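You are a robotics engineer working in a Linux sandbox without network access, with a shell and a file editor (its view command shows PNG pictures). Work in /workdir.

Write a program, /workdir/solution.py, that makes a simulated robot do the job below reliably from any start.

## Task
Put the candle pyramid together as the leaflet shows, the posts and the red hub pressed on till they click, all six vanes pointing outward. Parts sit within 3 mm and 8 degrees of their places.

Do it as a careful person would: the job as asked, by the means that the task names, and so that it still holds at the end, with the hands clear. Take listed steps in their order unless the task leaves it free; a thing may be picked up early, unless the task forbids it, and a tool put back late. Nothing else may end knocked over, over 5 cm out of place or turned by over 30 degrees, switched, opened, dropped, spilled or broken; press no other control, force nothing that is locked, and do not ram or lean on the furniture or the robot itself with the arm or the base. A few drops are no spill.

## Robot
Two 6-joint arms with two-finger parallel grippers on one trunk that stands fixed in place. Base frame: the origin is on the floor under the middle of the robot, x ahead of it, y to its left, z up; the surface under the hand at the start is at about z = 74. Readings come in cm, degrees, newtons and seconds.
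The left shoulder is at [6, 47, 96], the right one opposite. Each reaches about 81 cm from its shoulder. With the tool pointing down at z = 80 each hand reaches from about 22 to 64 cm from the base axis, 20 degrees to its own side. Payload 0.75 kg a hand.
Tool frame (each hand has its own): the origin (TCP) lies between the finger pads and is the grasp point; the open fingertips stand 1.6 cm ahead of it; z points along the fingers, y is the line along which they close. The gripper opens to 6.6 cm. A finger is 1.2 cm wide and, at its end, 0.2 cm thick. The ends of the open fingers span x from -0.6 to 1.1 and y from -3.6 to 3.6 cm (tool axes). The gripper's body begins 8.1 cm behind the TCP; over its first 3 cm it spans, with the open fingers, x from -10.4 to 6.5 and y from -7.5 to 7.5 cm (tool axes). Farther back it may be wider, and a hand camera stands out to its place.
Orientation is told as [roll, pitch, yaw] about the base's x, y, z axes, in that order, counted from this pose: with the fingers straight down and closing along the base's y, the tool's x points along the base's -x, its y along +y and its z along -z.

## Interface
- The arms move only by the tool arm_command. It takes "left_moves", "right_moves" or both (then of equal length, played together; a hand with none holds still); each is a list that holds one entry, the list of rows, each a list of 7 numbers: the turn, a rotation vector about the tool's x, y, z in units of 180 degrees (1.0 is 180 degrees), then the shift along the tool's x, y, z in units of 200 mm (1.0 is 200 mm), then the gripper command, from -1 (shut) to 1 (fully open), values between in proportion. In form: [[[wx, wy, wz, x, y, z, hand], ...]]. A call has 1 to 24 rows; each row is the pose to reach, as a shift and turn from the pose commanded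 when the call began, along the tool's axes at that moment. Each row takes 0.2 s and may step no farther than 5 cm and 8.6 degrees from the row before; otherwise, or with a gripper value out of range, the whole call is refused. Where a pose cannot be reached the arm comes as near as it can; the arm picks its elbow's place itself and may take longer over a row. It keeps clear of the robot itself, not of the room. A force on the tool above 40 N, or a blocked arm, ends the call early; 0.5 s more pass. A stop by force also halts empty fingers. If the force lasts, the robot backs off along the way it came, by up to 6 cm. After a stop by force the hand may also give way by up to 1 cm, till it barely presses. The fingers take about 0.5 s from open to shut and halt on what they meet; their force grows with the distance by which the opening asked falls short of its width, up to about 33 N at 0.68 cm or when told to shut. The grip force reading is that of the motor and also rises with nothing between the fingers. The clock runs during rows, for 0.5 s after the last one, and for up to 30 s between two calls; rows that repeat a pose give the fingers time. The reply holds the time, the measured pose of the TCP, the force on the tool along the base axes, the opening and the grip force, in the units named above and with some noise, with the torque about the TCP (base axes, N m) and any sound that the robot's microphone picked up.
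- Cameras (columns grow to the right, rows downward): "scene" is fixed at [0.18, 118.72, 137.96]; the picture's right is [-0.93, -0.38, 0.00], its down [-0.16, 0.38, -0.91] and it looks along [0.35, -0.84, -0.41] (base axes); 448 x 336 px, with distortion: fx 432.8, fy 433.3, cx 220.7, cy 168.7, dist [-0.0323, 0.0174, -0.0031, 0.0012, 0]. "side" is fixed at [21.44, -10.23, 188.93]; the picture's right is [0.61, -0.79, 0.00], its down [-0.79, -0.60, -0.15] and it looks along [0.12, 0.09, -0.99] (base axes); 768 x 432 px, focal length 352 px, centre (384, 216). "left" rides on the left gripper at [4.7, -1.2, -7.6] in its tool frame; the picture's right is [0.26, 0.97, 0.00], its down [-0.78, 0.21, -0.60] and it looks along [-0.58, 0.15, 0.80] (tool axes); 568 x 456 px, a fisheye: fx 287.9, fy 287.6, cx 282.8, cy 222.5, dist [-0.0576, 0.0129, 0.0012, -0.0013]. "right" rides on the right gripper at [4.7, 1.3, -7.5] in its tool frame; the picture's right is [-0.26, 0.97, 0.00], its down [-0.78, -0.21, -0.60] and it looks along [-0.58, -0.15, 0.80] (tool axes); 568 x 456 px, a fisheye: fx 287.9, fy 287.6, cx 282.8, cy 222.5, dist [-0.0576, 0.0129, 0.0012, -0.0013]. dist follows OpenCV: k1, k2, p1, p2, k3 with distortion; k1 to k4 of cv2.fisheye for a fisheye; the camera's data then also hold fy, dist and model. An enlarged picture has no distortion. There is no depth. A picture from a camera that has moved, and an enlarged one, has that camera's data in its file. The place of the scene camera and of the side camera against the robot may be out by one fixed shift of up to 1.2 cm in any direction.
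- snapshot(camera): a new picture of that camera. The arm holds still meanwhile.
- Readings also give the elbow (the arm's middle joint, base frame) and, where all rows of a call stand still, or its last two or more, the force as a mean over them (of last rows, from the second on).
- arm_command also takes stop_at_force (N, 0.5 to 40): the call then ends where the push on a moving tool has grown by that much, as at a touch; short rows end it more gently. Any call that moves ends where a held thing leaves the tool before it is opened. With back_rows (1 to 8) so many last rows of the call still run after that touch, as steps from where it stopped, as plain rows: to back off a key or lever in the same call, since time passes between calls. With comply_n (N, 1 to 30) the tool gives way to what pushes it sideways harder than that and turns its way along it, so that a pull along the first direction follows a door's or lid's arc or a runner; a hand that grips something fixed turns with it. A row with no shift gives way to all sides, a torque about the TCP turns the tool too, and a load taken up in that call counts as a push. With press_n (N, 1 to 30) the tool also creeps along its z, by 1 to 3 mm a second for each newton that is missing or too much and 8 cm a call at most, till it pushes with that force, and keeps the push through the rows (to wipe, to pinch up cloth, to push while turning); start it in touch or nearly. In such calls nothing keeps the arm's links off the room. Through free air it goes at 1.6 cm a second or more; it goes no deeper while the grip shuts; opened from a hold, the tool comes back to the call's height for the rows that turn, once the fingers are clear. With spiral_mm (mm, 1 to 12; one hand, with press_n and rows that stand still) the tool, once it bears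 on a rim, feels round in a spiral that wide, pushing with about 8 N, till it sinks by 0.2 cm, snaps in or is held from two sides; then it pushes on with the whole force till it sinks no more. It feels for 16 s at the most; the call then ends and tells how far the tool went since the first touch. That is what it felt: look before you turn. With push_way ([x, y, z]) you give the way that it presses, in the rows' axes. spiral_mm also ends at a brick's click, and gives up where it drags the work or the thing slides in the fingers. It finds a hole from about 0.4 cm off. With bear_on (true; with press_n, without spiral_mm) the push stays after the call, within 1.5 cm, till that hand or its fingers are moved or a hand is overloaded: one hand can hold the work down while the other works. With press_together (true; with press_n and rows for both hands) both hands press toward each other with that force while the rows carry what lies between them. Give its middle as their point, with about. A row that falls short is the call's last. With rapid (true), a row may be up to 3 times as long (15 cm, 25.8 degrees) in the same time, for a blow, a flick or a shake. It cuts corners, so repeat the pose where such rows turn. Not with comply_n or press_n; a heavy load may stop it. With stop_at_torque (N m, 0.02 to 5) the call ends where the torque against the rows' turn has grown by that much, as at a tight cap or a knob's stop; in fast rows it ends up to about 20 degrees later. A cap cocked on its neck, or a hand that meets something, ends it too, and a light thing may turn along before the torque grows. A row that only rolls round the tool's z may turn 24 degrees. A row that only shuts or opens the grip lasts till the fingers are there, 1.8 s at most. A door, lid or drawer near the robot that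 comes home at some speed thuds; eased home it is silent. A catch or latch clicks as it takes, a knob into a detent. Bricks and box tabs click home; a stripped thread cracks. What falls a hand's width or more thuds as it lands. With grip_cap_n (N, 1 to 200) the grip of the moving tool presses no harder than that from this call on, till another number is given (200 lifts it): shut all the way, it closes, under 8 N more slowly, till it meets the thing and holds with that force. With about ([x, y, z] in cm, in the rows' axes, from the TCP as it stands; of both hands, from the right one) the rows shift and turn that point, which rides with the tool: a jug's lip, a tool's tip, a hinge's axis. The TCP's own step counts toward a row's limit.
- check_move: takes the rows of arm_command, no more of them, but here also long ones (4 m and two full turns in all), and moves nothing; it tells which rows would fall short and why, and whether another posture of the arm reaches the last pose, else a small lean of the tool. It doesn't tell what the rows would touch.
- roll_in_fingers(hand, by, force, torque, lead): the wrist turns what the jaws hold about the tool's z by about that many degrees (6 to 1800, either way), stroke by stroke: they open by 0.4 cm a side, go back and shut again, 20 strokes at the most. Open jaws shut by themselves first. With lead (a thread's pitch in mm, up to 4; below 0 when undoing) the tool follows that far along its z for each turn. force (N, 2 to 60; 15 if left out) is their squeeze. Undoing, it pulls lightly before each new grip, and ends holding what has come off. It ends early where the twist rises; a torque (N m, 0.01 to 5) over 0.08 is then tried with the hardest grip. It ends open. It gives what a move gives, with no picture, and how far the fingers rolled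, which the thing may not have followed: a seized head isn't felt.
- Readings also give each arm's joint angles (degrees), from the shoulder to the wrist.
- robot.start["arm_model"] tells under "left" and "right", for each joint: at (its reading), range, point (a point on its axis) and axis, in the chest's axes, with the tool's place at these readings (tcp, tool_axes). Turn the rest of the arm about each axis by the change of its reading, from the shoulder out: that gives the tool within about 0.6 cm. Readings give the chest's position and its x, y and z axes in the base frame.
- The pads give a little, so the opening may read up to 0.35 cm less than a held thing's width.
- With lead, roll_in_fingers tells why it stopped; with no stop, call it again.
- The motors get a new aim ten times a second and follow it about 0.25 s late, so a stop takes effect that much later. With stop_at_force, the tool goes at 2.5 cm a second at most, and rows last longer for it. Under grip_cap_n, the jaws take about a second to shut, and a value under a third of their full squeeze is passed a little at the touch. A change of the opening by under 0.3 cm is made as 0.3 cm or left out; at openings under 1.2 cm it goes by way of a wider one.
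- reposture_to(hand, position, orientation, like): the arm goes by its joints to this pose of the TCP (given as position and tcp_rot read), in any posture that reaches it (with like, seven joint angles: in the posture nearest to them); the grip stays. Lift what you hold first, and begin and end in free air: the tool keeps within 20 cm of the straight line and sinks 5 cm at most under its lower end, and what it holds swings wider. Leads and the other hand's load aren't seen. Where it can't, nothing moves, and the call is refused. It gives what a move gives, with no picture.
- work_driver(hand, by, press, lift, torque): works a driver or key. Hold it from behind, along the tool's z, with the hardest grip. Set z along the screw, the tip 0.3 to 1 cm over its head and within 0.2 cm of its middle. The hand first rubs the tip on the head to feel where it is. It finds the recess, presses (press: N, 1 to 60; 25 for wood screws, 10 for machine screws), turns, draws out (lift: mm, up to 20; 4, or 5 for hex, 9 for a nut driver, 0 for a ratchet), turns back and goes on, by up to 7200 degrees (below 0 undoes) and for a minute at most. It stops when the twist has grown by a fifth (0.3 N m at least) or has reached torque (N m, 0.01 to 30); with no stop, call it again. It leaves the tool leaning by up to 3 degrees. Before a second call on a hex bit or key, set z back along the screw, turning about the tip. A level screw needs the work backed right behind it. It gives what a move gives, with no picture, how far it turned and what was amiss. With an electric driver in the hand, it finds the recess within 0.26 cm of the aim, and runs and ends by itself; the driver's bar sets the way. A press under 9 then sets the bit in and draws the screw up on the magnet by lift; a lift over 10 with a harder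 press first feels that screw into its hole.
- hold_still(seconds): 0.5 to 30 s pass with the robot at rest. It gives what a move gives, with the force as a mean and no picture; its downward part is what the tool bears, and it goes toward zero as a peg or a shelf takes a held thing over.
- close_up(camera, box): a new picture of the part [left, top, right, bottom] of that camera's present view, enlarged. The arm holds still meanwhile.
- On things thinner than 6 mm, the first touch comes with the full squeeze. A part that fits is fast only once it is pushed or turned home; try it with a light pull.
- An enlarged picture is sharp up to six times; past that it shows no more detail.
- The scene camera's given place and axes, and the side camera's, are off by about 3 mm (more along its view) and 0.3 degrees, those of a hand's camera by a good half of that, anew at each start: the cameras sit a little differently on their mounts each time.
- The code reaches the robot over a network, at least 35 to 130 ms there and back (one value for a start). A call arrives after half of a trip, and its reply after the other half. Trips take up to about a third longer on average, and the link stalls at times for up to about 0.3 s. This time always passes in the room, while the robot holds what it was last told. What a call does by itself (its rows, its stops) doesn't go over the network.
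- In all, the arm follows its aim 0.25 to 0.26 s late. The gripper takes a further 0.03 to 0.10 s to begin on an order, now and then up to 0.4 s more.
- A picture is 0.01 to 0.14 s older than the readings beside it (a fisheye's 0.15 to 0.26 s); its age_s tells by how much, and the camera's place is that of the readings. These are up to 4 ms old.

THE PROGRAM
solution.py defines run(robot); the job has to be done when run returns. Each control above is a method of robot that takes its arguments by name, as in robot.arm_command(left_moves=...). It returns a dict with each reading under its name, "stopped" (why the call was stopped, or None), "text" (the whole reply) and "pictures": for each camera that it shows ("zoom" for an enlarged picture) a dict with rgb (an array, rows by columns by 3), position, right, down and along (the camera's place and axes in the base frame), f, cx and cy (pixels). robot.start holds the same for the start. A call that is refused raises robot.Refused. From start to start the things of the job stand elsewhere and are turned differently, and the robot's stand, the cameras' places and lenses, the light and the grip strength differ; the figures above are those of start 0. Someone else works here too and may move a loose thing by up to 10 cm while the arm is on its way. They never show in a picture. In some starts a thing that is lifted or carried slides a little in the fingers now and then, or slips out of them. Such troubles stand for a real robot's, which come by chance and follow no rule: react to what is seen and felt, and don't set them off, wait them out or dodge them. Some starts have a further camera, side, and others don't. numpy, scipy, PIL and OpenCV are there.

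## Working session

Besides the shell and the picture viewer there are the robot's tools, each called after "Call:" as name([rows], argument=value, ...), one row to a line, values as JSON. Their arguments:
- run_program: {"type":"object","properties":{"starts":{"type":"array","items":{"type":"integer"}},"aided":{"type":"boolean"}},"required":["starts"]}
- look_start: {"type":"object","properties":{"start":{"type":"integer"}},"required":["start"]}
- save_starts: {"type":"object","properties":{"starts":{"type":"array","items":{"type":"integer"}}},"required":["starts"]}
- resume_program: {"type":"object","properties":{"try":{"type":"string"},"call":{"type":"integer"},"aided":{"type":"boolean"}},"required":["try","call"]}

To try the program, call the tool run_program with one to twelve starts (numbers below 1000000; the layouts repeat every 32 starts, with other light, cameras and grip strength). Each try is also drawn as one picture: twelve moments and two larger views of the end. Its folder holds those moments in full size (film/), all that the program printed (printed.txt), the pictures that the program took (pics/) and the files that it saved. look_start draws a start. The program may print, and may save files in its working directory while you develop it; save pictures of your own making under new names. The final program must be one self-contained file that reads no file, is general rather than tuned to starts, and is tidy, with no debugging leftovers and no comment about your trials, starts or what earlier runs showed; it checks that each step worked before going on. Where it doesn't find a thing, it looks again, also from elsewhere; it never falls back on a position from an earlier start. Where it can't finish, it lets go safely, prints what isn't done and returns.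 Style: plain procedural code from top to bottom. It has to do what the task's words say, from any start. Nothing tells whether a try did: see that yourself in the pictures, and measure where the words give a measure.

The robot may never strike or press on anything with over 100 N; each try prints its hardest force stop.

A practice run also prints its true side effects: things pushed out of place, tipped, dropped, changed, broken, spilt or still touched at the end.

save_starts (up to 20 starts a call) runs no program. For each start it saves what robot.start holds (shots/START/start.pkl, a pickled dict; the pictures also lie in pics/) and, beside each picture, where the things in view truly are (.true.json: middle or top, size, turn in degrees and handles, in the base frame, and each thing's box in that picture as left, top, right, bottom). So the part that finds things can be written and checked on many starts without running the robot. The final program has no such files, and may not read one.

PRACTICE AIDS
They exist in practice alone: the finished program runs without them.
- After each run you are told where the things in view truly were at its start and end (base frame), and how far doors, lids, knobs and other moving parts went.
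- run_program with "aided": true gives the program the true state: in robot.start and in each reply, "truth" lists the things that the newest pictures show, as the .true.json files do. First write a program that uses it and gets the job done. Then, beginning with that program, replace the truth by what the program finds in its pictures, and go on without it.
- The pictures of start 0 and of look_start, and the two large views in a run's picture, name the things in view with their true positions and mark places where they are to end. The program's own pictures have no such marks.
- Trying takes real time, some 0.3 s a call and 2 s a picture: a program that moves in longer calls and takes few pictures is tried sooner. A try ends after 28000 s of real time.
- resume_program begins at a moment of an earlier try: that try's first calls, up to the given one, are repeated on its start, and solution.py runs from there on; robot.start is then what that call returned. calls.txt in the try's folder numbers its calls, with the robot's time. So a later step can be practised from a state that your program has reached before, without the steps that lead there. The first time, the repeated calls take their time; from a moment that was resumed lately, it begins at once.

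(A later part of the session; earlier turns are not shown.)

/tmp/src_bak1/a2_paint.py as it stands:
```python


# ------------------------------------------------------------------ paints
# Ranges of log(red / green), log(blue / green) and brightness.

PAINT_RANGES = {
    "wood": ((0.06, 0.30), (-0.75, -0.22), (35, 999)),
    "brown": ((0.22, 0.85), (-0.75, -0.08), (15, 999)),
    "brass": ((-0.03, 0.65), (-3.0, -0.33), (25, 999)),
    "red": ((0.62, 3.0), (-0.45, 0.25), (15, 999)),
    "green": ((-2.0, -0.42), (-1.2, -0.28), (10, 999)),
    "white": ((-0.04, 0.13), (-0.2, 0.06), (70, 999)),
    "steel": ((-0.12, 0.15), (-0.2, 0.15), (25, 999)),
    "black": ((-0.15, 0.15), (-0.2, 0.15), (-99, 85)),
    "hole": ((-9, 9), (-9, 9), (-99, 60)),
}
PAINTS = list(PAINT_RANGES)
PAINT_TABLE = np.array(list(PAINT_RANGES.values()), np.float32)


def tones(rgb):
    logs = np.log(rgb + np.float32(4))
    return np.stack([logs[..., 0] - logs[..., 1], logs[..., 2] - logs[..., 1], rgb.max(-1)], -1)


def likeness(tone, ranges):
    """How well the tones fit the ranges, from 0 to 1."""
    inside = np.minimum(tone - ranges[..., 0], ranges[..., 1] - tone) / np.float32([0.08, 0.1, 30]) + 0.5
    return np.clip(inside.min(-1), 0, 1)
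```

```bash
cd /workdir; ls; wc -l src/*.py; nproc; free -g
```

```text
__pycache__
build.py
dev0.py
devv.py
pics
py
runs
shots
solution.py
src
start0
v
    35 src/a2_paint.py
   150 src/a_geom.py
   148 src/b_shape.py
   166 src/c_fit.py
   121 src/d_parts.py
   262 src/e_move.py
    45 src/f_calib.py
   154 src/g_room.py
   146 src/h2_ways.py
   120 src/h_plan.py
   172 src/i2_find.py
   115 src/i_see.py
    83 src/j_act.py
   107 src/k_do.py
   234 src/l_place.py
   129 src/n_survey.py
   129 src/o_mend.py
   113 src/p_job.py
  2429 total
2
               total        used        free      shared  buff/cache   available
Mem:               3           0           3           0           0           3
Swap:              0           0           0
```

View /workdir/v/b.png

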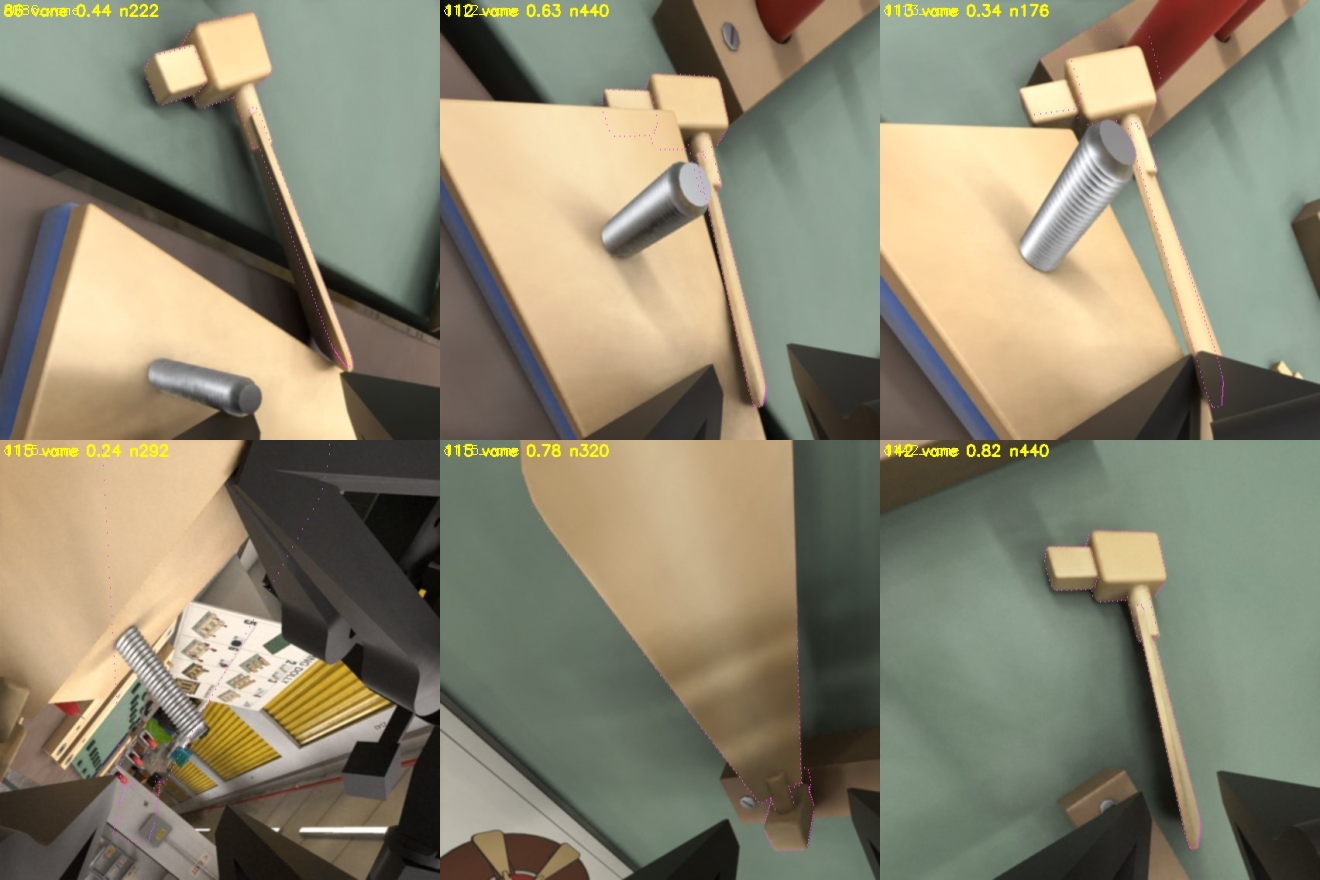

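```bash
cd /workdir; cat src/a2_paint.py src/a_geom.py src/b_shape.py src/d_parts.py
```

```text
# ------------------------------------------------------------------ paints
# Ranges of hue, saturation and brightness.

PAINT_RANGES = {
    "wood": ((33, 60), (0.17, 0.62), (45, 999)),
    "rack": ((25, 35), (0.2, 0.58), (45, 999)),
    "brown": ((13, 28), (0.27, 0.85), (20, 999)),
    "red": ((-20, 13), (0.3, 9), (20, 999)),
    "green": ((85, 150), (0.28, 9), (15, 999)),
    "white": ((-99, 80), (-9, 0.19), (90, 999)),
    "mat": ((75, 150), (0.05, 0.22), (80, 220)),
    "brass": ((25, 64), (0.33, 9), (35, 999)),
    "steel": ((-999, 999), (-9, 0.22), (25, 999)),
    "hole": ((-999, 999), (-9, 9), (-99, 60)),
}
PAINTS = list(PAINT_RANGES)
PAINT_TABLE = np.array(list(PAINT_RANGES.values()), np.float32)
# How much wider the ranges are in the shadow of a hand, or in the glow of the red hub.
SHADE = np.float32([(-18, 4), (-0.04, 0.2), (-15, 0)])
MAT_COLOUR = np.array([0.902, 1.0, 0.884])


def tones(rgb):
    """Hue, saturation and brightness; a touch of warmth gives white and grey a steady hue."""
    tone = cv2.cvtColor(rgb + np.float32([4, 2, 0]), cv2.COLOR_RGB2HSV)
    tone[..., 0] = wrap(tone[..., 0] - 90) + 90
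    return tone


def likeness(tone, ranges):
    """How well the tones fit the ranges, from 0 to 1."""
    inside = np.minimum(tone - ranges[..., 0], ranges[..., 1] - tone) / np.float32([5, 0.08, 30]) + 0.5
    return np.clip(np.minimum(np.minimum(inside[..., 0], inside[..., 1]), inside[..., 2]), 0, 1)
"""Puts the candle pyramid together in the order of its leaflet.

Lengths are in cm, angles in degrees, poses are 4 x 4 matrices.
"""
from functools import lru_cache

import cv2
import numpy as np
from scipy.linalg import block_diag
from scipy.sparse.csgraph import dijkstra
from scipy.spatial import ConvexHull, cKDTree
from scipy.spatial.transform import Rotation


class Record:
    """A bundle of named values."""

    def __init__(self, **values):
        self.__dict__.update(values)


# ---------------------------------------------------------------- geometry

EX, EY, EZ = np.eye(3)
ORIGIN = np.zeros(3)
inv = np.linalg.inv
norm = np.linalg.norm


def unit(v):
    v = np.asarray(v, float)
    return v / np.maximum(norm(v, axis=-1, keepdims=True), 1e-12)


def turn(vector):
    """Rotation matrix of a rotation vector."""
    return cv2.Rodrigues(np.radians(np.asarray(vector, float)))[0]


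def turn_of(R):
    return Rotation.from_matrix(R[:3, :3]).as_rotvec(degrees=True)


def frame(p=ORIGIN, R=np.eye(3)):
    T = np.eye(4)
    T[:3, :3], T[:3, 3] = R, p
    return T


def spin(vector):
    return frame(R=turn(vector))


def apply(T, points):
    return np.asarray(points, float) @ T[:3, :3].T + T[:3, 3]


def shifted(T, shift):
    return frame(T[:3, 3] + shift, T[:3, :3])


def nudged(T, twist, pivot):
    """T turned by twist[:3] about the pivot and shifted by twist[3:]."""
    R = turn(twist[:3])
    return frame(R @ (T[:3, 3] - pivot) + pivot + twist[3:], R @ T[:3, :3])


def between(A, B, share):
    R = turn(share * turn_of(B[:3, :3] @ A[:3, :3].T)) @ A[:3, :3]
    return frame(A[:3, 3] + share * (B[:3, 3] - A[:3, 3]), R)


def angle(a, b):
    return np.degrees(np.arccos(np.clip(unit(a) @ unit(b), -1, 1)))


def align(a, b):
    """The smallest turn that takes direction a to direction b."""
    axis = np.cross(a, b)
    if norm(axis) < 1e-9:
        axis = np.cross(a, EX if abs(unit(a)[0]) < 0.9 else EY)
    return turn(unit(axis) * angle(a, b))


def polar(radius, bearing, z=0.0):
    return np.array([radius * np.cos(np.radians(bearing)), radius * np.sin(np.radians(bearing)), z])


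def bearing_of(v):
    return np.degrees(np.arctan2(v[1], v[0]))


def wrap(a, period=360.0):
    return (a + period / 2) % period - period / 2


# -------------------------------------------------------------- kinematics

DOWN = np.diag([-1.0, 1.0, -1.0])
WRIST_TO_TOOL = np.array([[0.0, 0.0, 1.0], [0.0, 1.0, 0.0], [-1.0, 0.0, 0.0]])
UPPER_ARM, ELBOW_OFFSET, FOREARM, HAND_LENGTH = 30.0, 5.955, 30.0, 20.0
JOINT_LOW = np.array([-175.0, -104.0, 2.0, -175.0, -105.0, -175.0])
JOINT_HIGH = np.array([175.0, 70.0, 178.0, 175.0, 126.0, 175.0])


def tool_turn(tilt, heading, roll=0.0):
    """Tool axes with the fingers leaning from straight down toward the heading."""
    return turn(heading * EZ) @ turn(-tilt * EY) @ DOWN @ turn(roll * EZ)


def links(shoulder, q):
    """Elbow, wrist, tool pose and joint axes; q counts as on the right arm."""
    R1 = turn(q[0] * EZ)
    R2 = R1 @ turn(q[1] * EY)
    R3 = R2 @ turn((q[2] - 90) * EY)
    R4 = R3 @ turn(q[3] * EX)
    R5 = R4 @ turn(q[4] * EY)
    R6 = R5 @ turn(q[5] * EX) @ WRIST_TO_TOOL
    elbow = shoulder + R2 @ [ELBOW_OFFSET, 0.0, UPPER_ARM]
    wrist = elbow + FOREARM * R3[:, 0]
    axes = np.array([EZ, R1[:, 1], R1[:, 1], R3[:, 0], R4[:, 1], R5[:, 0]])
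    return elbow, wrist, frame(wrist + HAND_LENGTH * R6[:, 2], R6), axes


def postures(shoulder, T):
    """The joint angles, elbow up, that reach the poses T with either bend of the wrist; else nan."""
    w = T[..., :3, 3] - HAND_LENGTH * T[..., :3, 2] - shoulder
    upper, reach = np.hypot(UPPER_ARM, ELBOW_OFFSET), norm(w, axis=-1)
    reach = np.where((reach > 12) & (reach < upper + FOREARM - 0.01), reach, np.nan)
    swing, rise = np.arctan2(w[..., 1], w[..., 0]), np.arcsin(w[..., 2] / reach)
    lift = np.pi / 2 - rise - np.arctan2(ELBOW_OFFSET, UPPER_ARM)
    lift -= np.arccos((upper ** 2 + reach ** 2 - FOREARM ** 2) / (2 * upper * reach))
    dip = np.arccos((FOREARM ** 2 + reach ** 2 - upper ** 2) / (2 * FOREARM * reach)) - rise
    along = np.stack([np.cos(dip) * np.cos(swing), np.cos(dip) * np.sin(swing), -np.sin(dip)], -1)
    across = np.stack([-np.sin(swing), np.cos(swing), 0 * swing], -1)
    M = np.stack([along, across, np.cross(along, across)], -2) @ T[..., :3, :3] @ WRIST_TO_TOOL.T
    q = np.degrees(np.stack([swing, lift, dip + np.pi / 2 - lift, np.arctan2(M[..., 1, 0], -M[..., 2, 0]),
                             np.arccos(np.clip(M[..., 0, 0], -1, 1)), np.arctan2(M[..., 0, 1], M[..., 0, 2])], -1))
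    both = np.stack([q, wrap(q * [1, 1, 1, 1, -1, 1] + [0, 0, 0, 180, 0, 180])], -2)
    return np.where(np.all((both > JOINT_LOW) & (both < JOINT_HIGH), -1, keepdims=True), both, np.nan)


def easiest_postures(shoulder, T):
    """For each pose the posture that is farthest from stretch, limits and a straight wrist, and its strain."""
    q = postures(shoulder, T)
    room, bend = np.minimum(q - JOINT_LOW, JOINT_HIGH - q).min(-1), abs(q[..., 4])
    strain = (np.maximum(60 - q[..., 2], 0) / 22) ** 2 + (np.maximum(30 - bend, 0) / 13) ** 2
    strain += (np.maximum(20 - room, 0) / 10) ** 2 + (q[..., 3] / 120) ** 2 + (q[..., 5] / 220) ** 2
    strain = np.where((q[..., 2] > 21) & (bend > 11) & (room > 6), strain, np.inf)
    return np.where(strain[..., :1] <= strain[..., 1:], q[..., 0, :], q[..., 1, :]), strain.min(-1)


# ------------------------------------------------------------------ shapes
# A shape holds sample points on its edges, on the flanks of its turned pieces (whose outline
# depends on the eye), and convex pieces that hide what lies behind them.

SPACING = 0.22
SIDES = 12


def piece(corners):
    """The planes of a convex piece, filled up to a fixed number."""
    planes = np.unique(ConvexHull(corners).equations.round(4), axis=0)
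    return np.vstack([planes, np.tile(planes[0], (SIDES + 4 - len(planes), 1))])


def edge_rows(points, tangents, first, second, paint, sharp):
    """Rows of point, tangent, the normals of both faces, paint and whether it shows as a crease."""
    columns = [np.broadcast_to(a, points.shape) for a in (points, tangents, first, second)]
    return np.hstack(columns + [np.tile([PAINTS.index(paint), sharp], (len(points), 1))])


def circle(radius, z, first, second, paint, sharp, spacing=SPACING):
    """A circular edge; the normals are given by their radial and axial parts."""
    count = int(np.clip(6.3 * round(radius, 1) / spacing, 16, 150))
    a = (np.arange(count) + 0.5) * 2 * np.pi / count
    out = np.stack([np.cos(a), np.sin(a), 0 * a], 1)
    normals = [out * n[0] + EZ * n[1] for n in (first, second)]
    return edge_rows(out * radius + EZ * z, np.cross(EZ, out), *normals, paint, sharp)


def shape(edges=(), flanks=(), pieces=(), corners=()):
    return Record(edges=np.vstack([np.zeros((0, 14)), *edges]), flanks=np.vstack([np.zeros((0, 9)), *flanks]),
                  pieces=np.array(pieces).reshape(-1, SIDES + 4, 4), corners=list(corners))


def turned(profile, paint, creases=()):
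    """A body turned about z; the profile lists (radius, z) from the bottom up."""
    profile = np.array(profile, float)
    steps = np.diff(profile, axis=0)
    normals = unit(np.stack([steps[:, 1], -steps[:, 0]], 1))
    edges, flanks, corners = [], [], []
    for k, (radius, z) in enumerate(profile):
        if 0 < k < len(steps) and radius > 0.03 and np.linalg.det(steps[k - 1:k + 1]) > 0:
            edges.append(circle(radius, z, normals[k - 1], normals[k], paint, k in creases))
    for (r0, z0), (r1, z1) in zip(profile, profile[1:]):
        if z1 - z0 > 0.01:
            count = max(1, round(np.hypot(r1 - r0, z1 - z0) / SPACING))
            for s in (np.arange(count) + 0.5) / count:
                flanks.append([0, 0, z0 + s * (z1 - z0), 0, 0, 1, r0 + s * (r1 - r0), (r1 - r0) / (z1 - z0),
                               PAINTS.index(paint)])
            corners.append(np.array([polar(max(r, 0.02), a, z) for r, z in ((r0, z0), (r1, z1))
                                     for a in np.arange(SIDES) * 360 / SIDES]))
    return shape(edges, flanks, [piece(c) for c in corners], corners)


def line(a, b, first, second, paint, sharp, inset=0.0):
    count = max(1, round(norm(b - a) / SPACING * 1.5))
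    s = inset + (np.arange(count) + 0.5) / count * (norm(b - a) - 2 * inset)
    return edge_rows(a + s[:, None] * unit(b - a), unit(b - a), first, second, paint, sharp)


def block(corners, paint, inset=0.0):
    """The convex body of the corners."""
    corners = np.array(corners, float)
    hull, edges = ConvexHull(corners), []
    for k, (face, neighbours) in enumerate(zip(hull.simplices, hull.neighbors)):
        for other in neighbours[neighbours > k]:
            if angle(hull.equations[k, :3], hull.equations[other, :3]) > 3:
                a, b = corners[np.intersect1d(face, hull.simplices[other])]
                edges.append(line(a, b, hull.equations[k, :3], hull.equations[other, :3], paint, False, inset))
    return shape(edges, [], [piece(corners * 0.97 + corners.mean(0) * 0.03)], [corners])


def slab(rim, z0, z1, paint, inset=0.0):
    return block([(x, y, z) for z in (z0, z1) for x, y in rim], paint, inset)


def oblong(dx, dy):
    return [(dx / 2, -dy / 2), (dx / 2, dy / 2), (-dx / 2, dy / 2), (-dx / 2, -dy / 2)]


def round_hole(radius, z):
    return shape([circle(radius, z + 0.01, (0, 1), (1, 0), "hole", 2, 0.1)])


def square_hole(width, z):
    rim = np.array([[x, y, z + 0.01] for x, y in oblong(width, width)])
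    return shape([line(rim[k - 1], rim[k], EZ, unit(np.cross(rim[k] - rim[k - 1], EZ)), "hole", 2, 0.06)
                  for k in range(4)])


def placed(S, T):
    R = T[:3, :3]
    edges, flanks = S.edges.copy(), S.flanks.copy()
    edges[:, :12] = (edges[:, :12].reshape(-1, 3) @ R.T).reshape(-1, 12)
    flanks[:, :6] = (flanks[:, :6].reshape(-1, 3) @ R.T).reshape(-1, 6)
    edges[:, :3] += T[:3, 3]
    flanks[:, :3] += T[:3, 3]
    return Record(edges=edges, flanks=flanks, pieces=S.pieces @ inv(T), corners=[apply(T, c) for c in S.corners])


def joined(*shapes):
    return shape([s.edges for s in shapes], [s.flanks for s in shapes], np.concatenate([s.pieces for s in shapes]),
                 [c for s in shapes for c in s.corners])


def around(S, radius, count, first=0.0):
    return joined(*[placed(S, spin((first + 360 * k / count) * EZ) @ frame(radius * EX)) for k in range(count)])


def hidden(points, eye, pieces):
    """Which points have a piece between them and the eye."""
    if not len(pieces) or not len(points):
        return np.zeros(len(points), bool)
    planes = pieces.astype(np.float32)
    at_eye = planes[..., :3] @ eye.astype(np.float32) + planes[..., 3]
    rays = (points - eye).astype(np.float32)
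    slope = (rays @ planes[..., :3].reshape(-1, 3).T).reshape(len(points), *at_eye.shape)
    slope[slope == 0] = 1e-9
    t = -at_eye / slope
    enter = np.where(slope < 0, t, 0).max(2)
    leave = np.where(slope > 0, t, 1).min(2)
    return (enter < np.minimum(leave, 1 - 0.03 / norm(rays, axis=1, keepdims=True))).any(1)


def outline(S, eye):
    """The edges that may show from the eye: points, tangents, outward ways, paints, kinds.

    Kind 0 has the paint on its inner side alone, 1 is a crease, 2 the rim of a hole."""
    P, D, A, B = (S.edges[:, k:k + 3] for k in (0, 3, 6, 9))
    sight = unit(eye - P)
    a, b = (A * sight).sum(1), (B * sight).sum(1)
    rim = S.edges[:, 13] == 2
    border = (a * b < 0) & ~rim
    crease = (np.minimum(a, b) > 0.25) & (S.edges[:, 13] == 1)
    show = border | crease | (rim & (a > 0.15))
    rows = [np.hstack([P, D, np.where(rim[:, None], B, A + B), S.edges[:, 12:13],
                       (crease + 2 * rim)[:, None]])[show]]
    C, Z, radius, slope = S.flanks[:, :3], S.flanks[:, 3:6], S.flanks[:, 6:7], S.flanks[:, 7:8]
    height = ((eye - C) * Z).sum(1, keepdims=True)
    across = eye - C - height * Z
    cos = (radius + slope * height) / np.maximum(norm(across, axis=1, keepdims=True), 1e-6)
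    for sign in (1, -1):
        out = cos * unit(across) + sign * np.sqrt(np.maximum(1 - cos ** 2, 0)) * np.cross(Z, unit(across))
        rows.append(np.hstack([C + radius * out, unit(Z + slope * out), out - slope * Z, S.flanks[:, 8:],
                               0 * cos])[abs(cos[:, 0]) < 0.98])
    return np.vstack(rows)


# ------------------------------------------------------------------- the kit
# Each part's origin lies on the face with which it sits on the part below; z points up.

TABLE_HEIGHT, BASE_TOP = 74.0, 2.4
POST_HEIGHT, DISC_TOP, SHAFT_RING, HUB_TOP = 13.45, 1.6, 17.2, 1.4
PITCH = spin(31.5 * EX)


def pin(length):
    return [(0, -length), (0.15, -length), (0.3, 0.25 - length), (0.3, 0)]


def base_shape():
    cup = joined(turned([(1.65, 0), (1.65, 0.21), (1.065, 0.21), (1.065, 1.5), (0.7, 1.5)], "brass", (3,)),
                 round_hole(0.7, 1.5))
    disc = turned([(0, -1.82), (10.86, -1.82), (10.98, -1.7), (10.98, -0.12), (10.86, 0), (0, 0)], "brown")
    return joined(disc, around(round_hole(0.358, 0), 7.2, 3), around(cup, 8.8, 3, 60),
                  turned([(1.2, 0), (1.2, 0.4), (0, 0.4)], "brass"), round_hole(0.342, 0.4))


def turntable_shape():
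    ring, top = SHAFT_RING, 18.3
    return joined(turned(pin(1.4) + [(1.38, 0), (1.38, 0.4)], "brass"),
                  turned([(1.38, 0.4), (4.9, 0.4), (5, 0.5), (5, 1.5), (4.9, DISC_TOP), (0, DISC_TOP)], "white"),
                  around(round_hole(0.33, DISC_TOP), 3.3, 3),
                  turned([(0.79, DISC_TOP), (0.79, 4.55), (0.245, 4.55)], "wood", (1,)),
                  turned([(0.245, 4.55), (0.245, ring - 0.2)], "steel"),
                  turned([(0.245, ring - 0.2), (0.38, ring - 0.2), (0.38, ring), (0.245, ring)], "brass"),
                  turned([(0.245, ring), (0.245, top - 0.25), (0.13, top), (0, top)], "steel"))


def tree_shape():
    return joined(turned(pin(1.0) + [(0.75, 0), (0.75, 0.8)], "wood"),
                  turned([(0.75, 0.8), (1.34, 0.8), (1.34, 1.1), (0.93, 2.45), (1.14, 2.45), (1.14, 2.7), (0.7, 4.0),
                          (0.85, 4.0), (0.85, 4.2), (0.1, 5.8), (0, 5.8)], "green"))


def post_shape():
    half = pin(1.34) + [(0.9, 0), (0.9, 1.85), (0.59, 2.5), (0.78, 3.63)]
    bands = [circle(0.92, z + 0.115 * side, (1, 0), (0, side), "red", 2) for z in (0.965, POST_HEIGHT - 0.965) for side in (-1, 1)]
    return joined(turned(half + [(r, POST_HEIGHT - z) for r, z in half[::-1]], "wood", (4, 11)), shape(bands))


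def crown_shape():
    rim = [(0, -1.33), (7.87, -1.11), (8.38, -0.6), (8.38, 0.6), (7.87, 1.11), (0, 1.33)]
    limb = joined(slab(rim, 0, 1.0, "brown"), placed(round_hole(0.34, 1.0), frame(7.2 * EX)))
    return joined(around(limb, 0, 3), turned([(1.25, 1.0), (1.25, 2.6), (0, 2.6)], "brown", (1,)), round_hole(0.52, 2.6))


def hub_shape():
    return joined(turned([(0, 0), (4.18, 0), (4.3, 0.12), (4.3, 1.28), (4.18, HUB_TOP), (0, HUB_TOP)], "red", (3,)),
                  around(square_hole(0.71, HUB_TOP), 3.2, 6),
                  turned([(1.09, HUB_TOP), (1.09, 2.98), (0.35, 3.55), (0.65, 3.95), (0.08, 4.52), (0, 4.52)], "brass"))


def vane_shape():
    half = [(1.2, 0.69), (7.64, 2.12), (8.16, 1.9), (8.38, 1.39)]
    blade = slab([(x, -y) for x, y in half] + half[::-1], -0.1, 0.1, "wood")
    stem = placed(turned([(0.32, 0.57), (0.32, 1.83), (0, 1.83)], "wood"), spin(90 * EY))
    return joined(slab(oblong(0.66, 0.66), -1.2, 0, "wood", 0.05), slab(oblong(1.13, 1.13), 0, 1.96, "wood", 0.12),
                  placed(joined(blade, stem), frame(1.18 * EZ) @ PITCH))


def candle_shape():
    return turned([(0, 0), (0.58, 0), (0.675, 0.1), (0.675, 6.6), (0.15, 7.3), (0, 7.3)], "red")


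def leaflet_shape():
    """The leaning board with its stand; the origin is the middle of its lower edge."""
    stand = block([(x, y, z) for y in (-12, 12) for x, z in ((2, 0), (LEAF[0], LEAF[1] - 2), (28, 0))], "white")
    board = block([(x + dx, y, z) for y in (-21, 21) for x, z in ((0, 0.3), LEAF) for dx in (0, 0.3)], "white")
    return shape([board.edges], [], np.concatenate([board.pieces, stand.pieces]), board.corners + stand.corners)


LEAF = (14.6, 26.0)
SHAPES = {"base": base_shape(), "turntable": turntable_shape(), "tree": tree_shape(), "post": post_shape(),
          "crown": crown_shape(), "hub": hub_shape(), "vane": vane_shape(), "candle": candle_shape(),
          "leaflet": leaflet_shape(), "wide rack": slab(oblong(16.4, 3), 0, 1.7, "rack"),
          "long rack": slab(oblong(18.9, 2.2), 0, 1.8, "rack")}
MIDDLES = {"base": ORIGIN, "turntable": 3 * EZ, "tree": 2.4 * EZ, "post": 6.7 * EZ, "crown": EZ, "hub": EZ,
           "vane": np.array([3.0, 0, 1.1]), "candle": 3.6 * EZ, "leaflet": 2 * EX + 3 * EZ, "wide rack": EZ, "long rack": EZ}


def ring(radius, z, count, first=0.0):
    return [spin((first + 360 * k / count) * EZ) @ frame([radius, 0, z]) for k in range(count)]


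# In the leaflet's order: what each part sits on, its seats there, and how deep it goes in.
STEPS = {
    "turntable": Record(parent="base", seats=ring(0, 0.4, 1), depth=1.4),
    "tree": Record(parent="turntable", seats=ring(3.3, DISC_TOP, 3), depth=1.0),
    "post": Record(parent="base", seats=ring(7.2, 0, 3), depth=1.33),
    "crown": Record(parent="base", seats=ring(0, POST_HEIGHT, 1), depth=1.35),
    "hub": Record(parent="turntable", seats=ring(0, SHAFT_RING, 1), depth=1.1),
    "vane": Record(parent="hub", seats=ring(3.2, HUB_TOP, 6), depth=1.2),
    "candle": Record(parent="base", seats=ring(8.8, 0.21, 3, 60), depth=1.29),
}


def first_of(world, kind):
    return next((part for part in world.parts if part.kind == kind), None)


def is_loose(part):
    return part.kind != "base" and not part.parent and not part.holder


def is_seated(part):
    return part is not None and (part.kind == "base" or part.parent is not None)


def riders(world, carrier):
    """All parts that sit on the carrier, directly or not."""
    return [rider for part in world.parts if part.parent is carrier for rider in [part] + riders(world, part)]


def free_seats(world, kind):
    taken = [part.seat[:3, 3] for part in world.parts if part.kind == kind and part.parent]
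    return [seat for seat in STEPS[kind].seats if all(norm(seat[:3, 3] - spot) > 1 for spot in taken)]
```

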